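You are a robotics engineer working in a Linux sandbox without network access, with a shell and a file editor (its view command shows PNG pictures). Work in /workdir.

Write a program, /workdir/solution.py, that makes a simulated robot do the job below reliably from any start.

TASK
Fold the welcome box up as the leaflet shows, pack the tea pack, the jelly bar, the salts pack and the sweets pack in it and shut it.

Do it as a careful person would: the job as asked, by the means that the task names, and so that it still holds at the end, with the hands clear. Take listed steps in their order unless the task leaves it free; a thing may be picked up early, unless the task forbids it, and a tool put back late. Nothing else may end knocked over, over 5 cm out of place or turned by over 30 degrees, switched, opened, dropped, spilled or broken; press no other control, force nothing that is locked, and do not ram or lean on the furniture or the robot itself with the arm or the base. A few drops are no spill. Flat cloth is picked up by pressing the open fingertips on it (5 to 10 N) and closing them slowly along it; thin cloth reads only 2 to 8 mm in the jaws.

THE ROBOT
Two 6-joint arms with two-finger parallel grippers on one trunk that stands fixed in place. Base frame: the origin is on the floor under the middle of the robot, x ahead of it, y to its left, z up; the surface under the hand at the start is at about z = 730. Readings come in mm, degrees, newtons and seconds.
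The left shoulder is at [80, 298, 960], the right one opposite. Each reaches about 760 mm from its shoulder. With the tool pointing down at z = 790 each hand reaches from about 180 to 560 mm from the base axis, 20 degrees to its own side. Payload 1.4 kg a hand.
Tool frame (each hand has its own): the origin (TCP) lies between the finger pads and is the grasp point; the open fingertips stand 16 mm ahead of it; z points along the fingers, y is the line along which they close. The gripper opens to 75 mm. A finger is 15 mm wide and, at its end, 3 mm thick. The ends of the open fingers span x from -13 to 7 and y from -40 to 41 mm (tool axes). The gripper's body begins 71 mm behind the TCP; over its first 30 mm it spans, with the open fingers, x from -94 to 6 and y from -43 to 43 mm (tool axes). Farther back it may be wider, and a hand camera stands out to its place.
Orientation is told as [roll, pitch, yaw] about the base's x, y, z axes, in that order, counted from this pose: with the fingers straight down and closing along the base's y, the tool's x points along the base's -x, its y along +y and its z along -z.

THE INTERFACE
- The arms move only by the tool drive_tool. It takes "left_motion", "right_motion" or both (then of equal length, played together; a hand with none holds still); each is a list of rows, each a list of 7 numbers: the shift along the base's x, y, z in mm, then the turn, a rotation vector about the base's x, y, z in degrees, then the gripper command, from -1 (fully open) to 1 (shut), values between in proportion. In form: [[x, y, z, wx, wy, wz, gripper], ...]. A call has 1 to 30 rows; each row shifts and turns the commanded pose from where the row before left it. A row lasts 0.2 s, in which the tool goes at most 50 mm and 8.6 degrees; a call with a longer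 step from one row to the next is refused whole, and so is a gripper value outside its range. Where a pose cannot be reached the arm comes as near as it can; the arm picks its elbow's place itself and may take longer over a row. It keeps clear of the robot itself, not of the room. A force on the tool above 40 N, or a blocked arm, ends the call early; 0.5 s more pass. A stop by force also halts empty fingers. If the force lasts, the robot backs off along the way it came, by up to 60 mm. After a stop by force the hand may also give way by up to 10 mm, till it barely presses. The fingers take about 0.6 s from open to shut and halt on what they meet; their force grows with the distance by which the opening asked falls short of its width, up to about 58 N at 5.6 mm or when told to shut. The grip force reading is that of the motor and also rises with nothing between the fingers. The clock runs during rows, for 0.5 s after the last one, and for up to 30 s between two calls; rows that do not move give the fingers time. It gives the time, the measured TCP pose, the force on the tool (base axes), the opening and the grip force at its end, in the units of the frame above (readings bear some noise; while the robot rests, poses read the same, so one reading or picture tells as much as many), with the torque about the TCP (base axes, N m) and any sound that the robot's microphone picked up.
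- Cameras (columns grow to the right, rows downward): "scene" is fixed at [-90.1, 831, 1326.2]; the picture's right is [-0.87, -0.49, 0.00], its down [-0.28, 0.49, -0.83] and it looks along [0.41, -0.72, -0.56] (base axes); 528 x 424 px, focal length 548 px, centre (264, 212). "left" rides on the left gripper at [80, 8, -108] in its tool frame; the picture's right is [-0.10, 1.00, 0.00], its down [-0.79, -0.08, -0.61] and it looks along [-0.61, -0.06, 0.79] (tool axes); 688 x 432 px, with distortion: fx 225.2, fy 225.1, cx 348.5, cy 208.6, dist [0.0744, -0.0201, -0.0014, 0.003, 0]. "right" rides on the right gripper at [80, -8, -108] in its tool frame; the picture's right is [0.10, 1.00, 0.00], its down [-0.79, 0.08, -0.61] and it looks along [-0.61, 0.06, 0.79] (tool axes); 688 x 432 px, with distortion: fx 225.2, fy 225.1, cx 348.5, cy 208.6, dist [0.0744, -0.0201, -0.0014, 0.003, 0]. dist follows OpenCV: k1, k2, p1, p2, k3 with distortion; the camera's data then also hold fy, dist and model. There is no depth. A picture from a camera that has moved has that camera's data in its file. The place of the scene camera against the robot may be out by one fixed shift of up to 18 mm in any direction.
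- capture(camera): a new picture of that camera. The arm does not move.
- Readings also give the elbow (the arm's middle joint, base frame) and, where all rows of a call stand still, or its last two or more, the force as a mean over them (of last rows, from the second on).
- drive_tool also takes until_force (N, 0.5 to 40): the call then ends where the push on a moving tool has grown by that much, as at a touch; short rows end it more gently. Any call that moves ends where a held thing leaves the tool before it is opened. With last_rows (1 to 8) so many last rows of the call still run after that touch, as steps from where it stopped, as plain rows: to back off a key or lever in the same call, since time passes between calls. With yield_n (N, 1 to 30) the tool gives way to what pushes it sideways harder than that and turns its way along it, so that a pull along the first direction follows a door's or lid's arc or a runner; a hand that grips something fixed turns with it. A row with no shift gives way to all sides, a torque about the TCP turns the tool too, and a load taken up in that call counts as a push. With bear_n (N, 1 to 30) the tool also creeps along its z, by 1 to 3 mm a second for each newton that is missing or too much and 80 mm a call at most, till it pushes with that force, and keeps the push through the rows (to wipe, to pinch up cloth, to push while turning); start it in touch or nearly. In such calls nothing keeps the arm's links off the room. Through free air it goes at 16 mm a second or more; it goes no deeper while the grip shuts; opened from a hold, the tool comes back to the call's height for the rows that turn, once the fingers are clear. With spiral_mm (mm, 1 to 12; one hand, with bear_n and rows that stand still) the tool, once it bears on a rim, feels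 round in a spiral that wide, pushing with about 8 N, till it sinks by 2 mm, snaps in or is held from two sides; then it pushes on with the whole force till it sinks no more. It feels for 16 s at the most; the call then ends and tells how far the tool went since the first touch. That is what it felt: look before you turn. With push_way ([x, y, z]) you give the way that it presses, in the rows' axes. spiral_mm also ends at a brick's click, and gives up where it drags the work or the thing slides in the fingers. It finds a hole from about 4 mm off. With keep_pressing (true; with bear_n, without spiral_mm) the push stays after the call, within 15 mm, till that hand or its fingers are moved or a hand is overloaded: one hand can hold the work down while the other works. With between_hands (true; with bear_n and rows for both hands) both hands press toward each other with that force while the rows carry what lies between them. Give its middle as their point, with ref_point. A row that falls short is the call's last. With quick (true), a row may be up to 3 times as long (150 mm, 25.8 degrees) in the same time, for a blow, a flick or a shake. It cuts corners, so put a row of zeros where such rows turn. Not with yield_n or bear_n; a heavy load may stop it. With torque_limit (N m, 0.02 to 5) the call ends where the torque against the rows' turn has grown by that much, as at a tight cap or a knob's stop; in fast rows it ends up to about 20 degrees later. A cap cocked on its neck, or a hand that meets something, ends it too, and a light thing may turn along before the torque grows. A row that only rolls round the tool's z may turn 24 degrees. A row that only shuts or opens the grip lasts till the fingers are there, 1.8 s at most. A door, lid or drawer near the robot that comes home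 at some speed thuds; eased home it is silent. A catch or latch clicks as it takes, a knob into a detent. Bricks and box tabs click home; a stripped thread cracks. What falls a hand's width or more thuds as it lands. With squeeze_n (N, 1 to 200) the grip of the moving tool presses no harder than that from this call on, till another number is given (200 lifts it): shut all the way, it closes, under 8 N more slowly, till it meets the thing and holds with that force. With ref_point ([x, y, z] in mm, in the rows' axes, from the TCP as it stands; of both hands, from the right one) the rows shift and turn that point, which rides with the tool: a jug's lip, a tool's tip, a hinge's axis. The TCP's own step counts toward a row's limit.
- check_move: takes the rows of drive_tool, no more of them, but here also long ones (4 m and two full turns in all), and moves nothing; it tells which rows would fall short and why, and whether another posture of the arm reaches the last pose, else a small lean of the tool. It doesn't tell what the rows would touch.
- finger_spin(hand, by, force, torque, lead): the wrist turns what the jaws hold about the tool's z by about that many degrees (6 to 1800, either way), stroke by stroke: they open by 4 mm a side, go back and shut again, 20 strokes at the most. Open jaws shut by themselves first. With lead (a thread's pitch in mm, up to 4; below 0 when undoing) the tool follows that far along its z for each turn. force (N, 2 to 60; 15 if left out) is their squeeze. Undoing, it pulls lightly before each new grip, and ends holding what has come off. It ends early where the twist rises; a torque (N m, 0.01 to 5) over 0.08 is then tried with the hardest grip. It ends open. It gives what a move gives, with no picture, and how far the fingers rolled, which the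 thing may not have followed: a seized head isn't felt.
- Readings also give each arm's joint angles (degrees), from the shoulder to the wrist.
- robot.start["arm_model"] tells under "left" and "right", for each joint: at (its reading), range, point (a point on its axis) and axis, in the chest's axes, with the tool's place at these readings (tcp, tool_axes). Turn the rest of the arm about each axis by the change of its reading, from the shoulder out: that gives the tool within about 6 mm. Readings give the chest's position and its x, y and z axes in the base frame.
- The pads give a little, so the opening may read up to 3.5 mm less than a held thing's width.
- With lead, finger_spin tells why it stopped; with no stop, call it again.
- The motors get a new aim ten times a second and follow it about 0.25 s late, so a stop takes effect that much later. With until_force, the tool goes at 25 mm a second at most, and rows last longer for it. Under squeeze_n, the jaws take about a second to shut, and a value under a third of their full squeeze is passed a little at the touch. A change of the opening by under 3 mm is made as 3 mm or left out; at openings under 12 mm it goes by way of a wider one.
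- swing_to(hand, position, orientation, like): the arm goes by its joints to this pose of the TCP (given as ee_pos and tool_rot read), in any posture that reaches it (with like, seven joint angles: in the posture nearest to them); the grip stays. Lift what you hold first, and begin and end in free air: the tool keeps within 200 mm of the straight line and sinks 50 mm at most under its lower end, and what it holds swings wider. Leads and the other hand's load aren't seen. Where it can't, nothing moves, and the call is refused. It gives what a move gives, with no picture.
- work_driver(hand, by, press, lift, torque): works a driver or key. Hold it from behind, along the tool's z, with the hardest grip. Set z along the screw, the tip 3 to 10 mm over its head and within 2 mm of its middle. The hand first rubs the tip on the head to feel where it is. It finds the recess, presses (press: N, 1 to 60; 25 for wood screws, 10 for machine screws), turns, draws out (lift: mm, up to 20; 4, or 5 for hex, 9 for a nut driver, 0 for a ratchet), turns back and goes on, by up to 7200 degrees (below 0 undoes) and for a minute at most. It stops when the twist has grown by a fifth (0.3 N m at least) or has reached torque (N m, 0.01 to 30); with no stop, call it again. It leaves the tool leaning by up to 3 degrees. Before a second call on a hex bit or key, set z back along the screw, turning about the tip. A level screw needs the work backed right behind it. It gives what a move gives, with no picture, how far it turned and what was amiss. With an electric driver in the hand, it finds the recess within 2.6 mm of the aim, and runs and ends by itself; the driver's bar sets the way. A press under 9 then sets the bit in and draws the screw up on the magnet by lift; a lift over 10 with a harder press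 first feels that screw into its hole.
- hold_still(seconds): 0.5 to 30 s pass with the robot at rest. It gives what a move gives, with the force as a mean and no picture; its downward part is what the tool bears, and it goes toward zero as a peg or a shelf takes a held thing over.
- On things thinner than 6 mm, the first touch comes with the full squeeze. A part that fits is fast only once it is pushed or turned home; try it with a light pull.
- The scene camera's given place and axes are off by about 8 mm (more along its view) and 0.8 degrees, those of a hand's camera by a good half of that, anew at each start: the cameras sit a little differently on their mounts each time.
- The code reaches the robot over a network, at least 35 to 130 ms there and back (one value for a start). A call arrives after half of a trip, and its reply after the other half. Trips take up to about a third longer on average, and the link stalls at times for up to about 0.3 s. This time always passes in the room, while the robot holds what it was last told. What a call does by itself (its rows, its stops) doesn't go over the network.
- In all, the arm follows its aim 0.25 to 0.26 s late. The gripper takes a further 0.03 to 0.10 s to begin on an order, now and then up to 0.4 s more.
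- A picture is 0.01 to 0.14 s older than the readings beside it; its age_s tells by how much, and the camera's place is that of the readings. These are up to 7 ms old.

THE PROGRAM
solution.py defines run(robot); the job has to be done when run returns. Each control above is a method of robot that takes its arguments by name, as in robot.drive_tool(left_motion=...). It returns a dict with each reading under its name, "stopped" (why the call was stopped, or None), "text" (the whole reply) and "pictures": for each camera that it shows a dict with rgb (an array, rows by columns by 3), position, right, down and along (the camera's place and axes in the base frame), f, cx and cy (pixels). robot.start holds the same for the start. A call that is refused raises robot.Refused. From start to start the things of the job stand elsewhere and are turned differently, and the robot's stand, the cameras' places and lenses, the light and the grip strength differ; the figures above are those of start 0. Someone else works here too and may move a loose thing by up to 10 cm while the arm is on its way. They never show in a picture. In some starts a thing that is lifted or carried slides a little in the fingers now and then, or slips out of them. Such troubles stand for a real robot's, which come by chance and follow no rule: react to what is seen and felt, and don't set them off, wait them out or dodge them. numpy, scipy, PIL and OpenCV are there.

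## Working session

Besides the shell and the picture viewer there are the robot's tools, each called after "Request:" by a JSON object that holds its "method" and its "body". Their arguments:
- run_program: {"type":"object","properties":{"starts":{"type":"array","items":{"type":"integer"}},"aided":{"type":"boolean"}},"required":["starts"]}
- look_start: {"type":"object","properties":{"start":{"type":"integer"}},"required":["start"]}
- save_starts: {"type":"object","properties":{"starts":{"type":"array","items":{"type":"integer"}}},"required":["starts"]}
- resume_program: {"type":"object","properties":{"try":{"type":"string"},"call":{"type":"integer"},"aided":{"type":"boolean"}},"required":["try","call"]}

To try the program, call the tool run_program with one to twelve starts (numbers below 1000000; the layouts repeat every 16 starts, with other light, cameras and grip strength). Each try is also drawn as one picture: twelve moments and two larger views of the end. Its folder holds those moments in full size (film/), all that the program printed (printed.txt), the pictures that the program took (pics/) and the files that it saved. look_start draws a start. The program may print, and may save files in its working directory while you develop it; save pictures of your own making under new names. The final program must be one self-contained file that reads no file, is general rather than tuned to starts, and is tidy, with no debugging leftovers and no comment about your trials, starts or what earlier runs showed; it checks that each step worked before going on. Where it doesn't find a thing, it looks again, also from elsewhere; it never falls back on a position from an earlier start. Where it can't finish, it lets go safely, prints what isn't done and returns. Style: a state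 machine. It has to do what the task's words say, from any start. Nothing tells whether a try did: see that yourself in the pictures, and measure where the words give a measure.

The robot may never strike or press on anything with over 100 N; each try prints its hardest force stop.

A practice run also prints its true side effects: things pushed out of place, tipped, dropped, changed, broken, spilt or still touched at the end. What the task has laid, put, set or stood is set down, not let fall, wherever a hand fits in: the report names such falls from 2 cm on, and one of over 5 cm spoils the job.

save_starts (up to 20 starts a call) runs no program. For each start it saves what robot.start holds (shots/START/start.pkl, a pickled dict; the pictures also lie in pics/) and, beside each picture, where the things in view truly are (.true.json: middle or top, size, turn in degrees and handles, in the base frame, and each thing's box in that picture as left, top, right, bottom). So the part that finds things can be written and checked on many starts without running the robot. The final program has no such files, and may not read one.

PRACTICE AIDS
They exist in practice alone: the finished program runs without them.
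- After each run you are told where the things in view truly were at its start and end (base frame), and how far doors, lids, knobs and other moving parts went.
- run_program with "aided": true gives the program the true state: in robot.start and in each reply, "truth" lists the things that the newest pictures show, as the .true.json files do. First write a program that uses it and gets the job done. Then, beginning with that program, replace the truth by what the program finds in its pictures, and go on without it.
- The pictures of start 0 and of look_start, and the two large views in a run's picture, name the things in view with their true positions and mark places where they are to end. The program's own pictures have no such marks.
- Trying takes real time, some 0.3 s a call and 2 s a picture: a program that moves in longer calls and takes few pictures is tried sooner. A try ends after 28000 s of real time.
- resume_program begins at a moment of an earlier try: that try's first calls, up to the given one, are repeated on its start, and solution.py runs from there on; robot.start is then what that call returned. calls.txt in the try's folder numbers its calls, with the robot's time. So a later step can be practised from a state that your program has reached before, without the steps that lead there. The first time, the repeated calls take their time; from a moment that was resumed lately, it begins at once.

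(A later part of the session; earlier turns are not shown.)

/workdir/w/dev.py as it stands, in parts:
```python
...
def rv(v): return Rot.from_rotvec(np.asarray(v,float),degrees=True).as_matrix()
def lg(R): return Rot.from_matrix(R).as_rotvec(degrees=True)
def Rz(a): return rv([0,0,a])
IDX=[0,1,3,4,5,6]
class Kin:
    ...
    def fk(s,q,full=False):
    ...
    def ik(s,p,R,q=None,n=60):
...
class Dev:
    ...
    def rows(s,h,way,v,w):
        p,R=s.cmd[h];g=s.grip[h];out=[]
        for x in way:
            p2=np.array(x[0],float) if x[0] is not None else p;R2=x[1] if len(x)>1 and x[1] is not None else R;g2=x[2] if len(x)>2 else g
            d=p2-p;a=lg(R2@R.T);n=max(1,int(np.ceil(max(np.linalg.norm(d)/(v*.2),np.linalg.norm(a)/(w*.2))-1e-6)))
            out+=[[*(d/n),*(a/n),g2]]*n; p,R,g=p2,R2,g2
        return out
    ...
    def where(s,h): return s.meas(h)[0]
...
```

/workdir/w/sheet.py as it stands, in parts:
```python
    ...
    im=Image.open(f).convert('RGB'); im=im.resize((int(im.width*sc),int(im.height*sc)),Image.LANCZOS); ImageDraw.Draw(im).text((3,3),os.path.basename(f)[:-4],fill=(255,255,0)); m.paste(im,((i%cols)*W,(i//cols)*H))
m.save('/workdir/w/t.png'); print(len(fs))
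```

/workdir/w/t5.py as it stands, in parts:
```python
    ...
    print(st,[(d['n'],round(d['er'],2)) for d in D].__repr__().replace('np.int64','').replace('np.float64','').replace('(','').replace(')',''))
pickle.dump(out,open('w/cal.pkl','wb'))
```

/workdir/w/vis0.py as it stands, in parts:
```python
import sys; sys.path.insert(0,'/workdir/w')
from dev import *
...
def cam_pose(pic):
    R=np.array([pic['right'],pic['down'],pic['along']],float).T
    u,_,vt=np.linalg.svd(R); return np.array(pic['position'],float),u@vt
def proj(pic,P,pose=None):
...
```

```bash
cd /workdir; cat > w/t6.py <<'E'
import sys; sys.path.insert(0,'/workdir/w')
from vis0 import *
out=pickle.load(open('w/cal.pkl','rb'))
def grav(K,q):
    p,R,A,P=K.fk(q,True)
    # point masses: upper arm, forearm, wrist, hand
    pts=[((P[1]+P[2])/2,1.3,2),((P[2]+P[3])/2,1.0,3),(P[4],.45,4),(P[5],.4,5),(p+R@[-30,0,-90],.8,6)]
    t=np.zeros(6)
    for c,m,n in pts:
        for j in range(n): t[j]+=np.cross(c-P[j],[0,0,-9.81*m])@A[j]/1000
    return t
for st in out:
  M,D=out[st]
  for h in('left','right'):
    K=Kin(M[h]); DD=[d for d in D if d['h']==h]
    ep=sorted({tuple(d['c']) for d in DD})
    def pred(d,x,dq=0):
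        p0,R0_=K.fk(d['q']); t=grav(K,d['q'])
        p1,R1=K.fk(d['q']+x[:6]+x[12:18]*t+dq)
        ct=R0_.T@(d['c0']-p0); Rt=R0_.T@d['Rc']
        c=p1+R1@(ct+x[6:9]); Rc=R1@rv(x[9:12])@Rt
        k=ep.index(tuple(d['c'])); b=x[19+3*k:22+3*k]
        cm=d['c']+[b[0],b[1],x[18]]+Rz(b[2])@(d['ps'][0]-d['c']); Rm=Rz(b[2])@d['ps'][1]
        return np.r_[cm-c,lg(Rm@Rc.T)]
    sg=np.r_[[3]*6,[5]*3,[.6]*3,[.01,.3,.3,1,1,1],2,[.5,.5,.4]*len(ep)]
    res=lambda x:np.r_[np.concatenate([pred(d,x)/[3,3,3,1,1,1] for d in DD]),x/sg]
    x=least_squares(res,np.zeros(len(sg)),loss='soft_l1').x
    print(st,h,'off',x[:6],'mount',x[6:12],'comp',np.round(x[12:18],2).tolist(),'z',x[18].round(1))
    R=np.array([pred(d,x) for d in DD]); print('   rms',R.std(0))
    if st==13:
      for d in DD:
        dq=least_squares(lambda dq:np.r_[pred(d,x,dq)/[1,1,1,.3,.3,.3],dq/3],np.zeros(6)).x
        print('     ',np.round(d['q']),dq,grav(K,d['q'])[1:].round(2).tolist())
E
time python3 w/t6.py
```

```text
13 left off [-1.8  1.2 -1.   1.5 -1.   6.1] mount [-0.3 -0.6  1.9  0.5  0.3 -0.1] comp [-0.0, -0.08, 0.19, 0.52, -0.59, -0.21] z 0.2
   rms [1.6 1.6 1.8 0.3 0.2 0.4]
      [28. 30. 92. 57. 90. 27.] [ 0.1  0.4 -0.3  0.   0.2 -0.3] [9.42, 5.13, 0.09, 0.05, -0.0]
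      [ 34.  12. 119.  28. 103.  31.] [ 0.5  0.1  0.4 -0.7  0.4  0.1] [7.22, 5.5, 0.77, -0.11, -0.0]
      [ 39.  26. 123.  10. 105.  35.] [-0.5  0.4  0.1 -0.5 -0.3 -0.9] [8.28, 4.49, 0.76, -0.12, -0.0]
      [ 21.  18. 138.   1.  98.  19.] [ 0.1 -0.3  0.3 -0.3 -0.2 -0. ] [6.76, 4.12, 0.84, -0.07, -0.0]
      [ 12.  33. 112.  34.  84.  11.] [ 0.1  0.6 -0.6 -0.2 -0.4 -0.1] [8.78, 4.14, 0.11, 0.1, -0.01]
      [ -6.  41. 112.  33.  45.  -9.] [ 0.2  0.5 -1.6  1.4 -0.1 -0.2] [8.98, 3.35, -0.12, 0.51, -0.08]
      [ -8.  28. 141. -12.  40.   3.] [-0.1 -0.9  0.   0.9 -0.3 -0.2] [7.02, 2.94, 0.72, 0.52, -0.08]
      [  7.  18. 143.  -9.  72.  10.] [ 0.   0.1 -0.4 -0.1 -0.6 -0.5] [6.46, 3.89, 0.97, 0.22, -0.04]
      [  6.  43. 113. -11.  50.  18.] [-0.1 -0.7  0.8 -0.1  0.2  0.1] [10.11, 4.27, 1.05, 0.41, -0.07]
      [20. 45. 91. 18. 92. 18.] [ 0.  -0.2 -0.1  0.7 -0.1  0.2] [11.42, 5.39, 0.9, 0.01, -0.01]
      [ 23.  27.  95.  48.  67. -65.] [ 0.   0.1 -0.4  0.2  0.1  0.2] [9.41, 5.49, 0.44, 0.19, -0.0]
      [ 34.  27. 112.  27.  69. -54.] [-0.2  0.2 -0.  -0.1  0.2 -0.1] [8.86, 4.96, 0.59, 0.17, 0.0]
      [ 38.  30. 117.  12.  87.  -7.] [-0.3 -0.   0.5 -0.2 -0.  -0.2] [8.89, 4.67, 0.76, 0.02, -0.0]
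      [ 50.  15. 142.   0.  79. -38.] [-0.8  0.4 -0.   0.  -0.2 -1. ] [6.18, 4.01, 0.82, 0.07, 0.01]
      [ 54.  13. 146.  -6.  86. -36.] [-0.9  0.7  0.3 -0.8 -0.5 -1.2] [5.9, 3.93, 0.94, -0.01, 0.02]
      [ 45.  35.  98.  48.  82. -41.] [-0.1  0.4  0.  -0.3  0.2  0.1] [9.57, 4.67, 0.03, 0.03, -0.01]
      [ 36.  57.  54.  87.  72. -52.] [ 0.3  0.3  0.  -0.3  0.3  0.8] [11.94, 4.78, -0.5, 0.14, -0.05]
      [ 33.   7. 133.  -2.  95.  43.] [-0.2  0.5  0.2 -1.3 -0.6 -0.8] [6.73, 5.71, 1.39, 0.0, -0.05]
      [ 12.  19. 106.  48.  56. -13.] [ 0.5 -0.5 -0.  -0.1  0.4  0.5] [8.02, 5.3, 0.32, 0.38, -0.05]
      [  6.  42.  92.  65.  72. -51.] [ 0.2  0.1 -0.8  0.5 -0.2  0.3] [9.81, 4.1, -0.51, 0.14, -0.05]
      [ -5.  14. 138.   8.  74.  48.] [ 0.4  0.1  0.  -0.6 -0.5  0.3] [6.39, 4.31, 0.74, 0.27, -0.05]
      [ 18.  20. 110.  37.  67.  26.] [ 0.2 -0.3 -0.   0.2  0.4  0.3] [8.2, 5.22, 0.48, 0.32, -0.05]
      [ 27.  23. 140. -21.  79.  30.] [-0.2 -0.3  0.5 -0.1 -0.  -0.3] [7.29, 3.95, 1.23, 0.15, -0.05]
      [ 23.  43.  83.  72.  63. -69.] [-0.1  0.3 -0.5  0.1  0.1  0.6] [10.32, 4.48, -0.46, 0.23, -0.05]
      [ 23.  43.  83.  72.  63. -69.] [-0.   0.2 -0.5  0.1  0.   0.6] [10.32, 4.48, -0.46, 0.23, -0.05]
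      [ 23.  43.  83.  72.  63. -69.] [-0.   0.2 -0.4  0.1  0.   0.6] [10.32, 4.47, -0.46, 0.23, -0.05]
      [ 23.  43.  83.  72.  63. -69.] [-0.1  0.3 -0.5  0.1  0.1  0.5] [10.32, 4.47, -0.46, 0.23, -0.05]
13 right off [ 0.6 -1.1  0.8 -2.4  1.6  0.8] mount [ 0.4  4.9  1.4 -0.2  0.  -0.1] comp [0.0, 0.03, 0.15, 0.34, -0.41, 0.04] z 0.2
   rms [1.5 1.5 1.4 0.4 0.2 0.2]
      [27. 28. 95. 56. 90. 28.] [ 0.  -0.2  0.4 -0.3  0.1 -0.1] [9.12, 5.09, 0.08, 0.05, 0.0]
      [ 34.  10. 121.  28. 104.  32.] [ 0.4  0.3 -0.1 -0.2  0.3  0.3] [6.96, 5.47, 0.75, -0.11, -0.0]
      [ 38.  26. 125.  10. 105.  36.] [-0.3  0.1  0.1 -0.1 -0.4 -0.5] [8.09, 4.41, 0.74, -0.12, 0.0]
      [ 20.  17. 140.   0.  99.  20.] [-0.1  0.  -0.1  0.1 -0.4 -0.3] [6.51, 4.04, 0.83, -0.07, 0.0]
      [ 11.  31. 115.  33.  84.  12.] [ 0.1 -0.2 -0.1  0.4 -0.1  0. ] [8.48, 4.07, 0.12, 0.1, -0.01]
      [ -8.  40. 115.  31.  46.  -9.] [-0.3  0.2 -0.3  0.3 -0.4 -0.6] [8.74, 3.22, -0.12, 0.5, -0.08]
      [-10.  28. 143. -14.  43.   1.] [ 0.   0.3 -0.  -0.4 -0.4  0.3] [6.84, 2.77, 0.72, 0.5, -0.07]
      [  5.  16. 146.  -9.  73.  10.] [-0.2  0.2 -0.1 -0.2 -0.4 -0. ] [6.15, 3.75, 0.94, 0.21, -0.04]
      [  4.  42. 116. -12.  50.  18.] [-0.2 -0.1  0.3 -0.1 -0.4 -0.5] [9.91, 4.22, 1.05, 0.41, -0.07]
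      [18. 44. 94. 17. 92. 18.] [-0.4 -0.1  0.2 -0.5 -0.5 -0.5] [11.21, 5.33, 0.9, 0.0, -0.01]
      [ 22.  25.  98.  47.  67. -65.] [-0.1  0.3 -1.1  0.9 -0.1 -0.2] [9.09, 5.47, 0.46, 0.19, -0.0]
      [ 34.  26. 114.  25.  69. -53.] [-0.2 -0.4  0.6 -0.4 -0.  -0. ] [8.66, 4.92, 0.6, 0.17, 0.0]
      [ 38.  29. 118.  12.  88.  -6.] [ 0.5  0.5 -0.8  0.8  0.7  0.7] [8.73, 4.61, 0.75, 0.02, 0.0]
      [ 50.  14. 144.  -1.  79. -37.] [ 0.4  0.1 -0.5  1.   0.8  0.4] [6.09, 3.96, 0.85, 0.07, 0.01]
      [ 54.  13. 147.  -8.  86. -34.] [ 0.4  0.4 -0.8  1.1  0.7  0.3] [5.81, 3.87, 0.95, -0.01, 0.02]
      [ 44.  33. 102.  46.  82. -40.] [ 0.3 -0.1  0.5 -0.4  0.3  0.6] [9.29, 4.62, 0.05, 0.03, -0.01]
      [ 34.  56.  56.  87.  72. -52.] [ 0.1 -1.1  2.2 -1.7  0.   0.9] [11.82, 4.73, -0.53, 0.14, -0.05]
      [ 31.   6. 133.  -2.  95.  44.] [ 0.4  0.4  0.3 -1.1  0.6 -0.3] [6.61, 5.72, 1.39, 0.01, -0.05]
      [ 10.  17. 108.  47.  56. -13.] [ 0.6 -0.9  0.5 -0.4  0.5  0.9] [7.83, 5.28, 0.32, 0.39, -0.06]
      [  4.  41.  93.  65.  71. -52.] [-0.1  0.6 -1.   0.4 -0.5 -0.3] [9.7, 4.06, -0.53, 0.15, -0.05]
      [ -7.  13. 139.   8.  73.  48.] [-0.1 -0.5  0.2  0.3 -0.3  0.3] [6.18, 4.28, 0.75, 0.28, -0.05]
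      [ 16.  19. 112.  36.  67.  26.] [ 0.  -0.4  0.6 -0.5  0.2 -0. ] [8.07, 5.23, 0.49, 0.33, -0.05]
      [ 26.  22. 141. -21.  79.  30.] [-0.   0.4 -0.1 -0.2  0.1 -0.2] [7.18, 3.94, 1.24, 0.15, -0.05]
      [ 23.  48.  83.  66.  54. -72.] [-0.1 -0.3  0.2 -0.2  0.1  0.3] [10.66, 4.36, -0.38, 0.33, -0.05]
29 left off [-1.9  1.  -1.4  1.8 -1.1  6. ] mount [ 2.7 -1.8 -4.2  0.9  0.1 -0. ] comp [-0.0, -0.08, 0.25, 0.54, -0.51, -0.14] z 0.4
   rms [1.4 1.7 1.9 0.3 0.2 0.3]
29 right off [ 0.7 -1.3  0.6 -2.2  1.8  1.2] mount [ 0.1  2.1 -4.  -0.1 -0.5 -0. ] comp [-0.0, 0.06, 0.12, 0.58, -0.36, -0.03] z -0.4
   rms [1.3 1.4 1.7 0.4 0.2 0.2]
45 left off [-1.8  1.  -0.8  1.6 -1.1  5.9] mount [ 0.9 -0.1  2.2  0.1  0.4 -0.1] comp [0.0, -0.07, 0.16, 0.63, -0.56, -0.22] z -0.0
   rms [1.8 1.6 2.4 0.3 0.2 0.3]
45 right off [ 0.6 -0.9  0.9 -2.4  1.6  0.3] mount [-5.   1.6 10.  -0.1  0.1 -0. ] comp [-0.0, 0.03, 0.11, 0.36, -0.31, -0.03] z -0.1
   rms [1.5 1.9 1.7 0.3 0.2 0.2]
real	0m43.090s
user	0m42.026s
sys	0m0.063s
```

```bash
cd /workdir; cat > w/t7.py <<'E'
import sys; sys.path.insert(0,'/workdir/w')
from vis0 import *
exec(open('w/t6.py').read().split('for st in out')[0].split("out=pickle")[1].split('\n',1)[1])
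for st in(13,29,45):
  L=pickle.load(open(f'runs/012_start{st}/log.pkl','rb'))
  for h in('left','right'):
    K=Kin(L['arm_model'][h]); prev=None; rows=[]
    for e in L['log']:
        if e['kind']!='go': continue
        if h+' hand out of reach' in e['r']['text']: break
        q=np.array(e['r'][h+'_joint angles'])[IDX]; qc,_,_=K.ik(*e['cmd'][h],q)
        if prev is not None and np.abs(qc-prev).max()>1: rows.append((qc-prev,q-qc,grav(K,q)))
        prev=qc
    D,E,G=map(np.array,zip(*rows))
    s=''
    for j in range(6):
        ok=np.abs(D[:,j])>1.5
        A=np.c_[np.ones(ok.sum()),np.sign(D[ok,j])]; c=np.linalg.lstsq(A,E[ok,j],rcond=None)[0]
        s+=f' | {c[0]:+.2f} {c[1]:+.2f} sd {(E[ok,j]-A@c).std():.2f}'
    print(st,h,len(D),s)
E
python3 w/t7.py
```

```text
13 left 14  | -0.14 -0.02 sd 0.13 | -0.37 -0.22 sd 0.32 | +0.31 -0.27 sd 0.20 | +0.06 -0.30 sd 0.42 | -0.53 +0.01 sd 0.84 | +0.09 -0.10 sd 0.38
13 right 14  | +0.04 -0.15 sd 0.15 | -0.02 -0.32 sd 0.13 | +0.04 -0.22 sd 0.33 | +0.10 -0.16 sd 0.32 | -0.02 -0.17 sd 0.14 | +0.02 -0.14 sd 0.16
29 left 14  | -0.11 -0.08 sd 0.18 | -0.28 -0.25 sd 0.33 | +0.30 -0.38 sd 0.22 | +0.04 -0.36 sd 0.64 | -0.52 -0.09 sd 0.92 | +0.02 -0.06 sd 0.23
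29 right 14  | +0.02 -0.11 sd 0.16 | -0.03 -0.26 sd 0.12 | +0.14 -0.12 sd 0.19 | -0.09 -0.16 sd 0.22 | -0.02 -0.16 sd 0.21 | -0.01 -0.20 sd 0.14
45 left 14  | -0.04 -0.07 sd 0.21 | -0.39 -0.21 sd 0.33 | +0.18 -0.30 sd 0.25 | +0.18 -0.32 sd 0.40 | -0.38 -0.05 sd 0.85 | +0.20 -0.14 sd 0.43
45 right 14  | +0.02 -0.07 sd 0.15 | -0.09 -0.19 sd 0.13 | -0.02 -0.07 sd 0.28 | +0.12 -0.11 sd 0.27 | +0.00 -0.16 sd 0.13 | +0.08 -0.24 sd 0.16
```

```bash
mkdir -p /workdir/src; cd /workdir/src; cat > a_geometry.py <<'E'
import cv2
import numpy as np
from scipy import ndimage
from scipy.spatial.transform import Rotation

LEFT, RIGHT = 1, -1
SIDES = (LEFT, RIGHT)
NAME = {LEFT: "left", RIGHT: "right"}
X, Y, Z = np.eye(3)
TOOL_DOWN = np.diag([-1.0, 1.0, -1.0])


class Trouble(Exception):
    """A step can't be finished."""


# ----------------------------------------------------------------------------- geometry

def vec(*values):
    return np.array(values, float)


def sind(angle):
    return np.sin(np.radians(angle))


def cosd(angle):
    return np.cos(np.radians(angle))


def wrap(angle, period=360.0):
    return (angle + period / 2) % period - period / 2


def turn(vector):
    """Rotation matrix of a rotation vector in degrees."""
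    return cv2.Rodrigues(np.radians(np.asarray(vector, float)))[0]


def turn_vector(matrix):
    return Rotation.from_matrix(matrix).as_rotvec(degrees=True)


def attitude(yaw=0.0, pitch=0.0, ahead=0.0, out=0.0):
    """Axes of the left tool: pitched toward its camera, turned by yaw, then leaning to +x and +y."""
    return turn((-out, ahead, 0)) @ turn(yaw * Z) @ turn(-pitch * Y) @ TOOL_DOWN


# ----------------------------------------------------------------------------- arm

JOINTS = [0, 1, 3, 4, 5, 6]
OPEN = 75.0
TIP = vec(-3, 0, 16)


class Arm:
    """Kinematics of one arm, its latest readings and what it was last told."""

    def __init__(self, side, start):
        self.side, self.name = side, NAME[side]
        model, chest = start["arm_model"][self.name], np.array(start["chest position"])
        self.zero = np.array(model["at"])[JOINTS]
        self.limits = np.array(model["range"])[JOINTS]
        self.points = np.array(model["point"])[JOINTS] + chest
        axes = np.array(model["axis"])[JOINTS]
        self.axes = axes / np.linalg.norm(axes, axis=1)[:, None]
        self.home = np.array(model["tcp"]) + chest
        self.home_axes = Rotation.from_matrix(np.array(model["tool_axes"]).T).as_matrix()
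        self.read(start)
        self.told, self.told_width = self.pose, self.width

    def read(self, reply):
        self.joints = np.array(reply[self.name + "_joint angles"])[JOINTS]
        angles = Rotation.from_euler("xyz", reply[self.name + "_tool_rot"], degrees=True)
        self.pose = np.array(reply[self.name + "_ee_pos"]), angles.as_matrix() @ TOOL_DOWN
        self.force = np.array(reply[self.name + "_contact_force"])
        self.width = reply[self.name + "_gripper_width"]

    def chain(self, joints):
        """TCP, tool axes, and the axis and a point of each joint."""
        frame, shift, axes, points = np.eye(3), np.zeros(3), [], []
        for axis, point, angle in zip(self.axes, self.points, joints - self.zero):
            axes.append(frame @ axis)
            points.append(frame @ point + shift)
            frame = frame @ turn(axis * angle)
            shift = points[-1] - frame @ point
        return frame @ self.home + shift, frame @ self.home_axes, np.array(axes), np.array(points)

    def solve(self, tcp, frame, joints):
        """Joint angles for a pose, from a nearby guess, and how far they miss it."""
        weight = vec(1, 1, 1, 3, 3, 3)
        for _ in range(40):
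            at, at_frame, axes, points = self.chain(joints)
            miss = np.r_[tcp - at, turn_vector(frame @ at_frame.T)] * weight
            if np.abs(miss).max() < 0.1:
                break
            jac = np.vstack([np.radians(np.cross(axes, at - points)).T, axes.T]) * weight[:, None]
            step = np.linalg.solve(jac.T @ jac + 0.05 * np.eye(6), jac.T @ miss)
            joints = np.clip(joints + step * min(1, 20 / np.abs(step).max()), *self.limits.T)
        return joints, np.linalg.norm(miss)

    def sag_levers(self, joints):
        """Level distance (in units of 100 mm) of the hand's weight from each joint's axis."""
        tcp, frame, axes, points = self.chain(joints)
        return np.sum(np.cross(tcp + frame @ vec(-35, 0, -110) - points, -Z) * axes, axis=1) / 100
E
cat > b_carton.py <<'E'


# ----------------------------------------------------------------------------- the carton

CARD = 1.6
BASE_X, BASE_Y, WALL = 56.0, 93.0, 57.0


def both_halves(half):
    return half + [(x, -y) for x, y in reversed(half)]


def die_line():
    """name: (parent, point on its crease, direction away from the crease, outline), all as lying flat.

    The carton's frame lies in the middle of its base, x toward the lid and y to the left.
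    """
    panels = {
        "base": (None, None, None, both_halves([(-56, 93), (56, 93)])),
        "front": ("base", (-56, 0), -X, both_halves([(-112.7, 11), (-112.7, 90.5), (-56, 90.5)])),
        "back": ("base", (56, 0), X, both_halves([(56, 90.5), (113, 90.5)])),
        "lid": ("back", (113, 0), X, both_halves([(113, 85), (222.6, 85)])),
        "tuck": ("lid", (222.6, 0), X, both_halves([(222.6, 80.3), (255, 80.3), (265, 77.6), (272.6, 70), (275.3, 60)])),
    }
    ear = [(58, 90.5), (61, 140.5), (95.7, 140.5), (109.7, 116), (111.7, 90.5)]
    for side in SIDES:
        for name, parent, crease, outline in (
            ("front ear", "front", 90.5, [(-x, y) for x, y in ear]),
            ("back ear", "back", 90.5, ear),
            ("wing", "lid", 85, [(116, 85), (117, 92), (121, 100), (128, 109), (140, 119.5), (161, 132.8),
                                 (202.3, 132.8), (219, 85)]),
            ("outer", "base", 93, [(-56, 93), (-56, 150), (56, 150), (56, 93)]),
            ("top", ("outer", side), 150, [(-53, 150), (-53, 155), (53, 155), (53, 150)]),
            ("inner", ("top", side), 155, [(-53, 155), (-50, 209), (-18, 209), (18, 209), (50, 209), (53, 155)]),
        ):
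            panels[name, side] = (parent, (0, side * crease), side * Y, [(x, side * y) for x, y in outline])
    return panels


PANELS = die_line()
CREASES = [name for name in PANELS if name != "base"]


def lineage(name):
    return [] if name == "base" else lineage(PANELS[name][0]) + [name]


def fold(place, angles):
    """Frame (axes, origin) of each panel, for a carton at place = (x, y, z, yaw)."""
    frames = {"base": (turn(place[3] * Z), place[:3])}
    for name, angle in zip(CREASES, angles):
        parent, point, away, _ = PANELS[name]
        axes, origin = frames[parent]
        point, bend = vec(*point, 0), turn(np.cross(away, Z) * angle)
        frames[name] = axes @ bend, origin + axes @ (point - bend @ point)
    return frames


def crease_line(frames, name):
    _, point, away, _ = PANELS[name]
    axes, origin = frames[name]
    return axes @ np.cross(away, Z), origin + axes @ vec(*point, 0)


def edge_samples(step=4.0):
    """Points along all edges: their panel, place, outward direction, and whether the edge is a cut one."""
    rows = []
    for index, (name, (_, _, _, outline)) in enumerate(PANELS.items()):
        corners = np.array(outline, float)
        for a, b in zip(corners, np.roll(corners, -1, axis=0)):
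            length = np.linalg.norm(b - a)
            along = (b - a) / length
            normal = vec(along[1], -along[0])
            normal *= np.sign(normal @ (a - corners.mean(axis=0)))
            for distance in np.arange(2.5, length - 2.4, step):
                point = a + along * distance
                if name == "front" and point[0] < -100 and abs(point[1]) < 13:
                    continue
                if name[0] == "inner" and abs(point[1]) > 208 and 16 < abs(point[0]) < 41:
                    continue
                rows.append((index, *point, *normal, 0))
    for x in (-37, -33, -29, -25, -21, 21, 25, 29, 33, 37):
        for side in SIDES:
            rows += [(0, x, side * 85, 0, side, 1), (0, x, side * 89.5, 0, -side, 1)]
    rows = np.array(rows)
    flat = np.zeros(len(rows))
    return rows[:, 0].astype(int), np.c_[rows[:, 1:3], flat], np.c_[rows[:, 3:5], flat], rows[:, 5] > 0


EDGE_PANEL, EDGE_POINT, EDGE_NORMAL, EDGE_SLOT = edge_samples()
MOVED_BY = np.array([[crease in lineage(name) for crease in CREASES] for name in PANELS])


def first_hit(frames, eye, points, skip=None):
    """How far along the rays from eye to points the nearest panel lies (1 = at the point, inf = none)."""
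    nearest = np.full(len(points), np.inf)
    for index, (name, (_, _, _, outline)) in enumerate(PANELS.items()):
        axes, origin = frames[name]
        start, rays = (eye - origin) @ axes, (points - eye) @ axes
        share = -start[2] / np.where(np.abs(rays[:, 2]) < 1e-9, 1e-9, rays[:, 2])
        spots = start[:2] + rays[:, :2] * share[:, None]
        corners = np.array(outline, float)
        sides = np.roll(corners, -1, axis=0) - corners
        offsets = spots[:, None] - corners
        sense = sides[:, 0] * offsets[..., 1] - sides[:, 1] * offsets[..., 0]
        inside = ((sense >= 0).all(axis=1) | (sense <= 0).all(axis=1)) & (share > 0)
        if skip is not None:
            inside &= skip != index
        nearest = np.where(inside, np.minimum(nearest, share), nearest)
    return nearest
E
cat > c_vision.py <<'E'


# ----------------------------------------------------------------------------- pictures

class Picture:
    """A picture with its lens and the place where its camera is believed to be."""

    def __init__(self, data):
        self.rgb = data["rgb"].astype(np.float32)
        self.height, self.breadth = self.rgb.shape[:2]
        self.focus = vec(data["f"], data.get("fy", data["f"]))
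        self.centre = vec(data["cx"], data["cy"])
        self.lens = np.array(data.get("dist") or [0.0] * 5, float)
        axes = Rotation.from_matrix(np.array([data["right"], data["down"], data["along"]]).T).as_matrix()
        self.given = np.array(data["position"], float), axes
        self.eye, self.axes = self.given
        self.card = cardness(self.rgb)

    def project(self, points):
        local = (points - self.eye) @ self.axes
        depth = np.maximum(local[..., 2], 1e-3)
        x, y = local[..., 0] / depth, local[..., 1] / depth
        k1, k2, p1, p2, k3 = self.lens
        r2 = np.minimum(x * x + y * y, 4.0)
        gain = 1 + r2 * (k1 + r2 * (k2 + r2 * k3))
        bent = x * gain + 2 * p1 * x * y + p2 * (r2 + 2 * x * x), y * gain + p1 * (r2 + 2 * y * y) + 2 * p2 * x * y
        return np.stack(bent, axis=-1) * self.focus + self.centre

    def rays(self, pixels):
        matrix = np.array([[self.focus[0], 0, self.centre[0]], [0, self.focus[1], self.centre[1]], [0, 0, 1]])
        flat = cv2.undistortPoints(np.asarray(pixels, np.float64).reshape(-1, 1, 2), matrix, self.lens)[:, 0]
        return np.c_[flat, np.ones(len(flat))] @ self.axes.T

    def shows(self, points, margin=4):
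        pixels = self.project(points)
        inside = (pixels > margin) & (pixels < vec(self.breadth, self.height) - margin)
        return inside.all(axis=-1) & (((points - self.eye) @ self.axes)[..., 2] > 20)

    def slopes(self, points):
        """Pixels per mm of a shift of each point along x, y and z."""
        return np.stack([self.project(points + 0.5 * d) - self.project(points - 0.5 * d) for d in (X, Y, Z)], axis=-1)


def sample(image, pixels):
    return ndimage.map_coordinates(image, [pixels[..., 1], pixels[..., 0]], order=1, mode="nearest")


def ramp(value, low, high):
    return np.clip((value - low) / (high - low), 0, 1)


def cardness(rgb):
    """From 0 to 1: how much each pixel looks like brown card, in light or shade."""
    red, green, blue = np.moveaxis(cv2.GaussianBlur(rgb, (0, 0), 0.8), -1, 0)
    warm = (red - blue) / (red + 25)
    hue = (green - blue) / np.maximum(red - blue, 1)
    return ramp(warm, 0.13, 0.23) * ramp(warm, 0.72, 0.62) * ramp(hue, 0.3, 0.42) * ramp(hue, 1.0, 0.88)


# ----------------------------------------------------------------------------- what is believed

OFFSET, SAG, PLAY, MOUNT = slice(0, 6), slice(6, 12), slice(12, 18), slice(18, 24)
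ARM_PART = {LEFT: slice(0, 24), RIGHT: slice(24, 48)}
PLACE, ANGLES = slice(48, 52), slice(52, 52 + len(CREASES))
PLAY_SPREAD = 0.4


class Belief:
    """Kalman filter over the errors of both arms and their cameras, the carton's place and its folds."""

    def __init__(self, arms, table):
        self.arms = arms
        arm = [2.5] * 5 + [4.0] + [0.01, 0.2, 0.3, 0.6, 0.6, 0.3] + [PLAY_SPREAD] * 6 + [4.0] * 3 + [0.5] * 3
        self.cov = np.diag(np.r_[arm, arm, 30, 30, 2, 10, [0.1] * len(CREASES)] ** 2)
        self.state = np.zeros(len(self.cov))
        self.state[PLACE][2] = table + CARD / 2
        self.seen_at = {side: arms[side].joints for side in SIDES}

    # -- the carton

    @property
    def place(self):
        return self.state[PLACE]

    @property
    def frames(self):
        return fold(self.place, self.state[ANGLES])

    def angle(self, name):
        return self.state[ANGLES][CREASES.index(name)]

    def spread(self, name):
        index = ANGLES.start + CREASES.index(name)
        return np.sqrt(self.cov[index, index])

    def reset(self, index, value, spread):
        self.state[index] = value
        self.cov[index, :] = self.cov[:, index] = 0
        self.cov[index, index] = spread ** 2

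    def expect(self, name, angle, spread):
        self.reset(ANGLES.start + CREASES.index(name), angle, spread)

    def expect_place(self, x, y, yaw, shift, twist):
        for index, value, spread in ((0, x, shift), (1, y, shift), (3, yaw, twist)):
            self.reset(PLACE.start + index, value, spread)

    def loosen(self, shift, twist):
        for index, spread in ((0, shift), (1, shift), (3, twist)):
            self.cov[PLACE.start + index, PLACE.start + index] += spread ** 2

    # -- the arms

    def joint_error(self, side, joints):
        part = self.state[ARM_PART[side]]
        kept = np.exp(-np.abs(joints - self.seen_at[side]) / 8)
        return part[OFFSET] + part[SAG] * self.arms[side].sag_levers(joints) + part[PLAY] * kept

    def true_pose(self, side):
        arm = self.arms[side]
        return arm.chain(arm.joints + self.joint_error(side, arm.joints))[:2]

    def forget_play(self, side):
        """The play of a joint is a new one after it has moved."""
        joints = self.arms[side].joints
        kept = np.ones(len(self.state))
        kept[ARM_PART[side]][PLAY] = np.exp(-np.abs(joints - self.seen_at[side]) / 8) * 0.9
        self.state *= kept
        self.cov = self.cov * np.outer(kept, kept) + np.diag((1 - kept ** 2) * PLAY_SPREAD ** 2)
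        self.seen_at[side] = joints

    def aim(self, side, picture):
        """Put the picture's camera where it truly is."""
        arm, mount = self.arms[side], self.state[ARM_PART[side]][MOUNT]
        (tcp, frame), (true_tcp, true_frame) = arm.chain(arm.joints)[:2], self.true_pose(side)
        picture.eye = true_tcp + true_frame @ (frame.T @ (picture.given[0] - tcp) + mount[:3])
        picture.axes = true_frame @ turn(mount[3:]) @ frame.T @ picture.given[1]

    def camera_jacobian(self, side, picture, points, pulls, riding=False):
        """Change of pulls . point with the state, as the camera sees it; riding points move with the tool."""
        arm, jac = self.arms[side], np.zeros((len(points), len(self.state)))
        _, frame, axes, pivots = arm.chain(arm.joints + self.joint_error(side, arm.joints))
        part = jac[:, ARM_PART[side]]
        if not riding:
            swing = -np.radians(np.einsum("nji,ni->nj", np.cross(axes, points[:, None] - pivots), pulls))
            part[:, OFFSET] = part[:, PLAY] = swing
            part[:, SAG] = swing * arm.sag_levers(arm.joints)
        part[:, MOUNT] = -np.c_[pulls @ frame, np.radians(np.cross(points - picture.eye, pulls) @ frame)]
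        return jac

    def carton_jacobian(self, frames, panels, points, pulls):
        jac = np.zeros((len(points), len(self.state)))
        jac[:, PLACE] = np.c_[pulls, np.radians(np.cross(points - self.place[:3], pulls)[:, 2])]
        for index, name in enumerate(CREASES):
            axis, pivot = crease_line(frames, name)
            jac[:, ANGLES.start + index] = np.radians(np.cross(points - pivot, pulls) @ axis) * MOVED_BY[panels, index]
        return jac

    def correct(self, prior, jac, misses, weights):
        """One Gauss-Newton step; returns the covariance that goes with it."""
        cov = np.linalg.inv(np.linalg.inv(self.cov) + (jac.T * weights) @ jac)
        self.state = prior + cov @ (jac.T * weights) @ (misses + jac @ (self.state - prior))
        return (cov + cov.T) / 2

    # -- measuring

    def visible_edges(self, picture, frames):
        """The edge samples that show against something other than card."""
        axes = np.array([frame[0] for frame in frames.values()])[EDGE_PANEL]
        origins = np.array([frame[1] for frame in frames.values()])[EDGE_PANEL]
        points = np.einsum("nij,nj->ni", axes, EDGE_POINT) + origins
        normals = np.einsum("nij,nj->ni", axes, EDGE_NORMAL)
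        along = np.cross(axes[:, :, 2], normals)
        outward = np.cross(along, points - picture.eye)
        outward *= (np.sign(np.sum(outward * normals, axis=1)) / np.linalg.norm(outward, axis=1))[:, None]
        points = points + axes[:, :, 2] * (np.sign(np.sum(outward * axes[:, :, 2], axis=1)) * CARD / 2)[:, None]
        beside = np.minimum(*(first_hit(frames, picture.eye, points + d * outward, EDGE_PANEL) for d in (0.3, 2.5)))
        free = np.where(EDGE_SLOT, beside > 0.98, np.isinf(beside)) & picture.shows(points)
        return EDGE_PANEL[free], points[free], along[free], outward[free]

    def find_edges(self, picture, points, along, outward, reach):
        """Search across each edge for where the card ends."""
        pixels, slopes = picture.project(points), picture.slopes(points)
        tangent = np.einsum("nij,nj->ni", slopes, along)
        across = np.c_[-tangent[:, 1], tangent[:, 0]] / np.linalg.norm(tangent, axis=1)[:, None]
        pulls = np.einsum("ni,nij->nj", across, slopes)
        sense = np.sign(np.sum(pulls * outward, axis=1))[:, None]
        across, pulls = across * sense, pulls * sense
        reach = reach(pulls)[:, None]
        steps = np.arange(-np.ceil(reach.max()) - 3, np.ceil(reach.max()) + 3.01, 0.5)
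        spots = pixels[:, None] + across[:, None] * steps[:, None]
        red, card, steps = sample(picture.rgb[..., 0], spots), sample(picture.card, spots), steps[6:-6]
        drop = np.abs(red[:, 4:-8] - red[:, 8:-4]) * (card[:, :-12] > 0.5) * (card[:, 12:] < 0.5)
        drop *= np.abs(steps) <= reach
        best = np.argmax(drop * np.exp(-(steps / reach) ** 2), axis=1)
        peak = drop[np.arange(len(best)), best]
        near = np.maximum(drop - 0.6 * peak[:, None], 0) * (np.abs(steps - steps[best][:, None]) < 2.1)
        return (near @ steps) / (near.sum(axis=1) + 1e-9), peak > 10, pulls, reach[:, 0]

    def fit(self, side, picture):
        """Fit the carton's outline to the picture; returns how many edge points agree, and of how many."""
        self.forget_play(side)
        prior, cov, agree = self.state.copy(), self.cov, np.zeros(0, bool)
        for share in (2.5, 1.6, 0.9, 0.5, 0.25, 0.1, 0.0):
            self.aim(side, picture)
            frames = self.frames
            panels, points, along, outward = self.visible_edges(picture, frames)
            clear = ~self.behind_hands(picture, points)
            panels, points, along, outward = panels[clear], points[clear], along[clear], outward[clear]
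            if len(points) < 10:
                break

            def jacobian(pulls):
                return (self.camera_jacobian(side, picture, points, pulls)
                        + self.carton_jacobian(frames, panels, points, pulls))

            def reach(pulls):
                jac = jacobian(pulls)
                return np.clip(share * np.sqrt(np.sum(jac @ self.cov * jac, axis=1)), 2.5, 40)

            misses, found, pulls, reaches = self.find_edges(picture, points, along, outward, reach)
            jac, start = jacobian(pulls), self.state.copy()
            for _ in range(4):
                left = misses - jac @ (self.state - start)
                weights = found / (1 + (left / (reaches / 4)) ** 2) / 1.5 ** 2
                cov = self.correct(prior, jac, left, weights)
            agree = found & (np.abs(left) < 1.5)
        self.cov = cov
        self.aim(side, picture)
        return int(agree.sum()), len(agree)

    def behind_hands(self, picture, points):
        """Which points the fingers or the hands' bodies may hide."""
        hidden = np.zeros(len(points), bool)
        rays = points - picture.eye
        lengths = np.linalg.norm(rays, axis=1)
        for side in SIDES:
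            tcp, frame = self.true_pose(side)
            half = self.arms[side].width / 2
            balls = [(-3 - 0.45 * d, s * (half + 2 + 0.16 * d), 15 - d, 5 + 0.33 * d)
                     for s in SIDES for d in (0, 5, 11, 18, 27, 38, 52, 68)]
            balls += [(-35, y, -85, 48) for y in (-25, 25)] + [(-44, 0, z, 45) for z in (-130, -170, -210)]
            balls = np.array(balls + [(80, 0, -108, 35)] * (np.linalg.norm(tcp - picture.eye) > 170))
            centres = tcp + balls[:, :3] @ frame.T - picture.eye
            depth = np.clip(rays @ centres.T / lengths[:, None], 0, lengths[:, None])
            gap = np.sum(centres ** 2, axis=1) - 2 * depth * (rays @ centres.T) / lengths[:, None] + depth ** 2
            hidden |= (gap < balls[:, 3] ** 2).any(axis=1)
        return hidden

    def fit_fingertips(self, side, picture):
        """Where the fingertips show against card, they tell how the camera sits on the hand."""
        tcp, frame = self.true_pose(side)
        for finger in SIDES:
            point = tcp + frame @ (SEEN_TIP + finger * (self.arms[side].width / 2 + 1.0) * Y)
            self.aim(side, picture)
            pixel, found = picture.project(point), find_fingertip(picture, picture.project(point))
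            if found is not None:
                jac = self.camera_jacobian(side, picture, np.array([point] * 2), picture.slopes(point), riding=True)
                if (found - pixel) @ np.linalg.solve(jac @ self.cov @ jac.T + np.eye(2), found - pixel) < 12:
                    self.cov = self.correct(self.state.copy(), jac, found - pixel, np.ones(2))


SEEN_TIP = vec(0, 0, 16)


def find_fingertip(picture, pixel, size=24, zoom=4):
    """The top of the dark point that reaches into a window of card from below."""
    left, top = np.round(pixel).astype(int) - size
    window = np.s_[top:top + 2 * size, left:left + 2 * size]
    red = cv2.resize(picture.rgb[window][..., 0], None, fx=zoom, fy=zoom, interpolation=cv2.INTER_CUBIC)
    labels, _ = ndimage.label(red < (np.percentile(red, 3) + np.median(red)) / 2)
    bottom = labels[-1][labels[-1] > 0]
    if not len(bottom):
        return None
    rows, columns = np.nonzero(labels == np.bincount(bottom).argmax())
    found = (vec(columns[rows < rows.min() + 1.5 * zoom].mean(), rows.min()) + 0.5) / zoom - 0.5 + (left, top)
    around = found + 6 * np.array([(-1.2, 0.6), (-1, 0), (-0.7, -0.7), (0, -1), (0.7, -0.7), (1, 0), (1.2, 0.6)])
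    return found if rows.min() > 2 * zoom and sample(picture.card, around).min() > 0.5 else None
E
cat > /workdir/w/lib.py <<'E'
import glob,os,sys,pickle,time
import numpy as np
np.set_printoptions(precision=1,suppress=True,linewidth=170)
def load(g,d='/workdir/src'):
    for f in sorted(glob.glob(d+'/[a-z]_*.py')): exec(compile(open(f).read(),f,'exec'),g)
load(globals())
def overlay(b,pic,name=None,zoom=1,allp=False):
    im=cv2.resize(np.clip(pic.rgb,0,255).astype(np.uint8),None,fx=zoom,fy=zoom,interpolation=cv2.INTER_CUBIC)
    pa,pts,al,ou=b.visible_edges(pic,b.frames); hid=b.behind_hands(pic,pts)
    for p,h in zip(pic.project(pts),hid): cv2.circle(im,tuple(np.round((p+.5)*zoom-.5).astype(int)),0 if zoom==1 else 1,(255,0,0) if h else (0,255,255),-1)
    if name: cv2.putText(im,name,(4,14),0,0.5,(255,255,0))
    return im
def sheet(ims,cols,f='/workdir/w/t.png',sc=1):
    ims=[cv2.resize(i,None,fx=sc,fy=sc,interpolation=cv2.INTER_AREA) for i in ims]
    ims=ims+[0*ims[0]]*(-len(ims)%cols)
    cv2.imwrite(f,np.vstack([np.hstack(ims[i:i+cols]) for i in range(0,len(ims),cols)])[...,::-1])
E
cd /workdir; cat > w/t8.py <<'E'
from lib import *
for st in(13,29,45):
    L=pickle.load(open(f'runs/012_start{st}/log.pkl','rb')); r0={**L['log'][0]['r'],'arm_model':L['arm_model']}
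    arms={s:Arm(s,r0) for s in SIDES}; b=Belief(arms,730); b.expect_place(370,0,3,15,5); ims=[]; last=None; tips={1:[],-1:[]}; t0=time.time(); out=[]
    for e in L['log']:
        for a in arms.values(): a.read(e['r'])
        if e['kind']!='pic': continue
        s=LEFT if e['cam']=='left' else RIGHT; pic=Picture(e['pic'])
        t=[t for t in e['truth'] if t['name']=='welcome box']
        if t and last and t[0]['centre']!=last: b.expect_place(*t[0]['centre'][:2],t[0]['yaw']+90,5,2)
        if t: last=t[0]['centre']
        p0=b.true_pose(s)[0]; n=b.fit(s,pic); out.append(f'{n[0]}/{n[1]}:{np.linalg.norm(b.true_pose(s)[0]-p0):.1f}')
        ims.append(overlay(b,pic))
        tcp,fr=b.true_pose(s)
        if arms[s].width>70:
          F=[find_fingertip(pic,pic.project(tcp+fr@(SEEN_TIP+f*38.5*Y))) for f in SIDES]
          if F[0] is not None and F[1] is not None: tips[s].append((F,e['pic'],arms[s].joints))
    print(st,' '.join(out),time.time()-t0,b.place,last)
    for s in SIDES:
        print('  ',b.state[ARM_PART[s]],np.sqrt(np.diag(b.cov))[ARM_PART[s]][MOUNT])
        for F,d,q in tips[s][:3]:
            arms[s].joints=q; pic=Picture(d); b.aim(s,pic); tcp,fr=b.true_pose(s); r=pic.rays(F)@fr; e=fr.T@(pic.eye-tcp)
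            k=np.linalg.lstsq(np.c_[r[0],-r[1]],77*Y,rcond=None)[0]; print('      ',np.ravel(F),e+k[0]*r[0],e+k[1]*r[1])
    if st==13: sheet(ims[2:30:3][:6],2)
E
python3 w/t8.py
```

```text
Traceback (most recent call last):
  File "/workdir/w/t8.py", line 8, in <module>
    s=LEFT if e['cam']=='left' else RIGHT; pic=Picture(e['pic'])
                                               ~~~~~~~^^^^^^^^^^
  File "/workdir/src/c_vision.py", line 13, in __init__
    self.lens = np.array(data.get("dist") or [0.0] * 5, float)
                         ^^^^^^^^^^^^^^^^^^^^^^^^^^^^^
ValueError: The truth value of an array with more than one element is ambiguous. Use a.any() or a.all()
```

```bash
cd /workdir; sed -i 's/data.get("dist") or \[0.0\] \* 5/data.get("dist", [0.0] * 5)/' src/c_vision.py; python3 w/t8.py
```

```text
Traceback (most recent call last):
  File "/workdir/w/t8.py", line 12, in <module>
    p0=b.true_pose(s)[0]; n=b.fit(s,pic); out.append(f'{n[0]}/{n[1]}:{np.linalg.norm(b.true_pose(s)[0]-p0):.1f}')
                            ~~~~~^^^^^^^
  File "/workdir/src/c_vision.py", line 208, in fit
    clear = ~self.behind_hands(picture, points)
             ~~~~~~~~~~~~~~~~~^^^^^^^^^^^^^^^^^
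  File "/workdir/src/c_vision.py", line 243, in behind_hands
    balls = np.array(balls + [(80, 0, -108, 35)] * (np.linalg.norm(tcp - picture.eye) > 170))
                             ~~~~~~~~~~~~~~~~~~~~^~~~~~~~~~~~~~~~~~~~~~~~~~~~~~~~~~~~~~~~~~~
TypeError: can't multiply sequence by non-int of type 'numpy.bool'
```

```bash
cd /workdir; sed -i 's/\] \* (np.linalg.norm(tcp - picture.eye) > 170))/] * int(np.linalg.norm(tcp - picture.eye) > 170))/' src/c_vision.py; python3 w/t8.py
```

```text
13 204/331:10.5 198/263:4.8 189/248:3.7 119/159:3.0 123/187:1.6 208/322:1.0 211/283:1.1 195/252:1.7 172/193:0.9 125/148:1.9 266/376:1.5 224/346:1.2 188/259:1.6 173/225:2.8 198/246:1.2 173/253:1.5 182/287:2.5 189/213:1.3 279/394:2.8 120/200:2.5 114/123:1.4 217/330:0.6 196/263:2.4 191/338:7.4 209/293:0.5 158/242:3.5 181/243:1.5 141/230:1.0 192/296:1.7 237/309:1.4 213/293:1.6 156/192:3.5 136/138:3.2 207/318:2.6 149/190:2.1 207/271:1.7 145/164:2.4 148/175:1.3 124/190:1.2 122/182:1.6 190/223:1.3 229/335:3.0 99/165:2.8 154/181:1.4 184/316:1.0 170/235:1.0 248/375:0.3 239/361:0.1 241/364:0.1 250/373:0.0 137/200:0.8 6.86797022819519 [375.9 -39.8 732.   -7.4] [378.0, -43.0, 731.0]
   [-2.3 -0.1  0.5  1.4 -1.5  6.2  0.  -0.   0.2  0.5 -0.3 -0.  -0.1  0.  -0.  -0.1  0.   0.3  0.2  0.1  2.3  0.3  0.4 -0.1] [0.7 1.2 0.9 0.2 0.1 0.5]
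       [412.  179.4 287.6 190.1] [ 7.6 38.5 14.1] [  7.2 -38.5  13.9]
       [411.8 179.6 287.6 190.1] [ 6.7 38.5 13.4] [  6.6 -38.5  13.3]
       [411.9 179.6 287.5 190.1] [ 7.1 38.  13.3] [  6.8 -39.   13.1]
   [ 1.2 -0.8  0.6 -2.   1.5  0.7  0.   0.   0.3  0.4 -0.3 -0.  -0.1  0.  -0.1 -0.1  0.  -0.  -0.1  3.3  1.  -0.4  0.1 -0.1] [0.7 1.2 0.9 0.2 0.1 0.5]
       [405.7 188.9 280.2 178.1] [ 6.6 39.1 11.4] [  6.9 -37.9  11.5]
       [409.4 188.9 280.3 178.4] [ 9.4 39.7  8.2] [  9.4 -37.3   8.2]
       [405.6 188.6 280.1 178.1] [ 6.6 38.  11.5] [  6.9 -39.   11.6]
29 79/338:7.3 46/276:7.1 72/253:2.6 55/161:2.1 57/187:2.2 80/323:0.7 38/282:0.6 58/253:3.5 28/192:1.8 40/150:3.3 111/370:2.4 118/350:1.7 121/223:1.1 92/224:4.0 108/251:1.1 89/226:1.4 126/282:1.6 45/215:1.5 123/394:2.1 96/191:3.5 21/125:4.1 64/331:0.8 64/263:2.7 207/357:6.6 207/288:2.4 158/237:4.1 175/243:1.5 138/227:2.2 182/287:1.9 236/308:1.6 201/287:1.3 166/198:2.4 133/138:2.9 200/314:2.9 150/195:1.6 199/269:1.4 139/170:2.2 147/174:1.2 122/189:0.8 123/186:1.4 185/215:1.0 222/332:2.3 82/163:2.8 153/178:1.2 183/312:2.3 162/232:1.1 179/347:0.8 166/340:0.3 196/349:0.1 191/347:0.1 130/211:0.9 6.499418497085571 [375.2 -37.6 731.4  -6.9] [377.0, -41.0, 731.0]
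   [-2.4  0.2  0.5  1.1 -1.6  5.8  0.  -0.   0.2  0.2 -0.2 -0.  -0.   0.1 -0.1 -0.1  0.1  0.2  3.2 -2.3 -5.9  0.6 -0.  -0. ] [0.8 1.3 1.1 0.2 0.2 0.5]
       [413.2 175.9 294.9 186.1] [ 7.1 38.2 12.2] [  6.8 -38.8  12. ]
       [413.2 175.9 295.  186.1] [ 6.7 38.7 12.1] [  6.4 -38.3  11.9]
   [ 1.1 -0.8  0.5 -2.   1.5  1.   0.   0.   0.3  0.4 -0.3 -0.  -0.1  0.   0.1 -0.2 -0.1 -0.   0.   2.1 -3.8 -0.1 -0.3 -0.1] [0.7 1.2 0.9 0.2 0.1 0.5]
       [407.9 182.1 286.1 171.9] [ 7.2 39.9 12.1] [  7.1 -37.1  12. ]
       [407.7 181.9 286.  171.9] [ 7.6 39.3 12.6] [  7.3 -37.7  12.5]
       [407.8 181.9 286.  171.6] [ 6.8 39.5 12.3] [  6.6 -37.5  12.2]
45 197/329:11.6 195/274:5.0 174/247:2.9 120/162:3.1 116/185:1.8 202/322:1.8 207/282:1.0 186/246:1.1 164/194:1.2 130/148:2.3 262/388:1.5 221/349:1.6 185/253:1.0 176/231:3.0 213/258:1.0 177/257:1.7 187/293:2.1 183/214:1.7 278/398:3.1 121/200:2.7 111/124:1.1 213/334:0.5 189/263:1.9 188/334:14.1 201/282:5.4 165/227:4.9 182/241:4.5 136/218:2.9 211/313:3.3 234/307:1.1 197/271:1.9 157/189:3.9 130/134:2.9 220/293:2.0 143/180:1.1 205/270:1.9 133/153:1.9 144/163:1.2 142/181:1.3 135/176:0.7 200/216:1.3 219/328:2.7 83/163:2.0 156/180:1.6 191/312:1.7 194/243:0.9 243/368:1.5 225/349:0.3 236/358:0.0 242/367:0.0 143/187:0.5 6.4491798877716064 [376.7 -43.5 732.2  -6.7] [378.0, -46.0, 731.0]
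   [-2.2 -0.1  0.4  1.5 -1.5  6.2  0.  -0.   0.2  0.6 -0.2 -0.  -0.1 -0.  -0.  -0.1  0.1  0.3  1.4  0.4  2.5 -0.1  0.4 -0.1] [0.7 1.2 0.9 0.2 0.1 0.5]
       [409.2 181.6 285.6 192.9] [ 7.2 38.2 13.6] [  6.8 -38.8  13.3]
       [409.1 181.9 285.6 192.9] [ 6.7 38.1 14. ] [  6.5 -38.9  13.9]
       [409.3 181.9 285.6 192.6] [ 6.8 37.9 13.7] [  6.6 -39.1  13.6]
   [ 1.2 -0.7  0.5 -2.   1.5  0.2  0.   0.   0.2  0.4 -0.3 -0.  -0.1 -0.  -0.  -0.   0.  -0.  -6.6 -0.3  9.9 -0.3  0.3  0. ] [0.7 1.2 0.8 0.2 0.1 0.5]
       [418.5 189.9 282.4 177.6] [ 6.8 39.3 10.8] [  7.4 -37.7  11.1]
       [418.5 189.9 282.1 177.9] [ 6.8 39.4 10.7] [  7.4 -37.6  11. ]
       [423.  189.6 282.2 177.6] [ 9.  40.1  7.2] [  9.3 -36.9   7.4]
```

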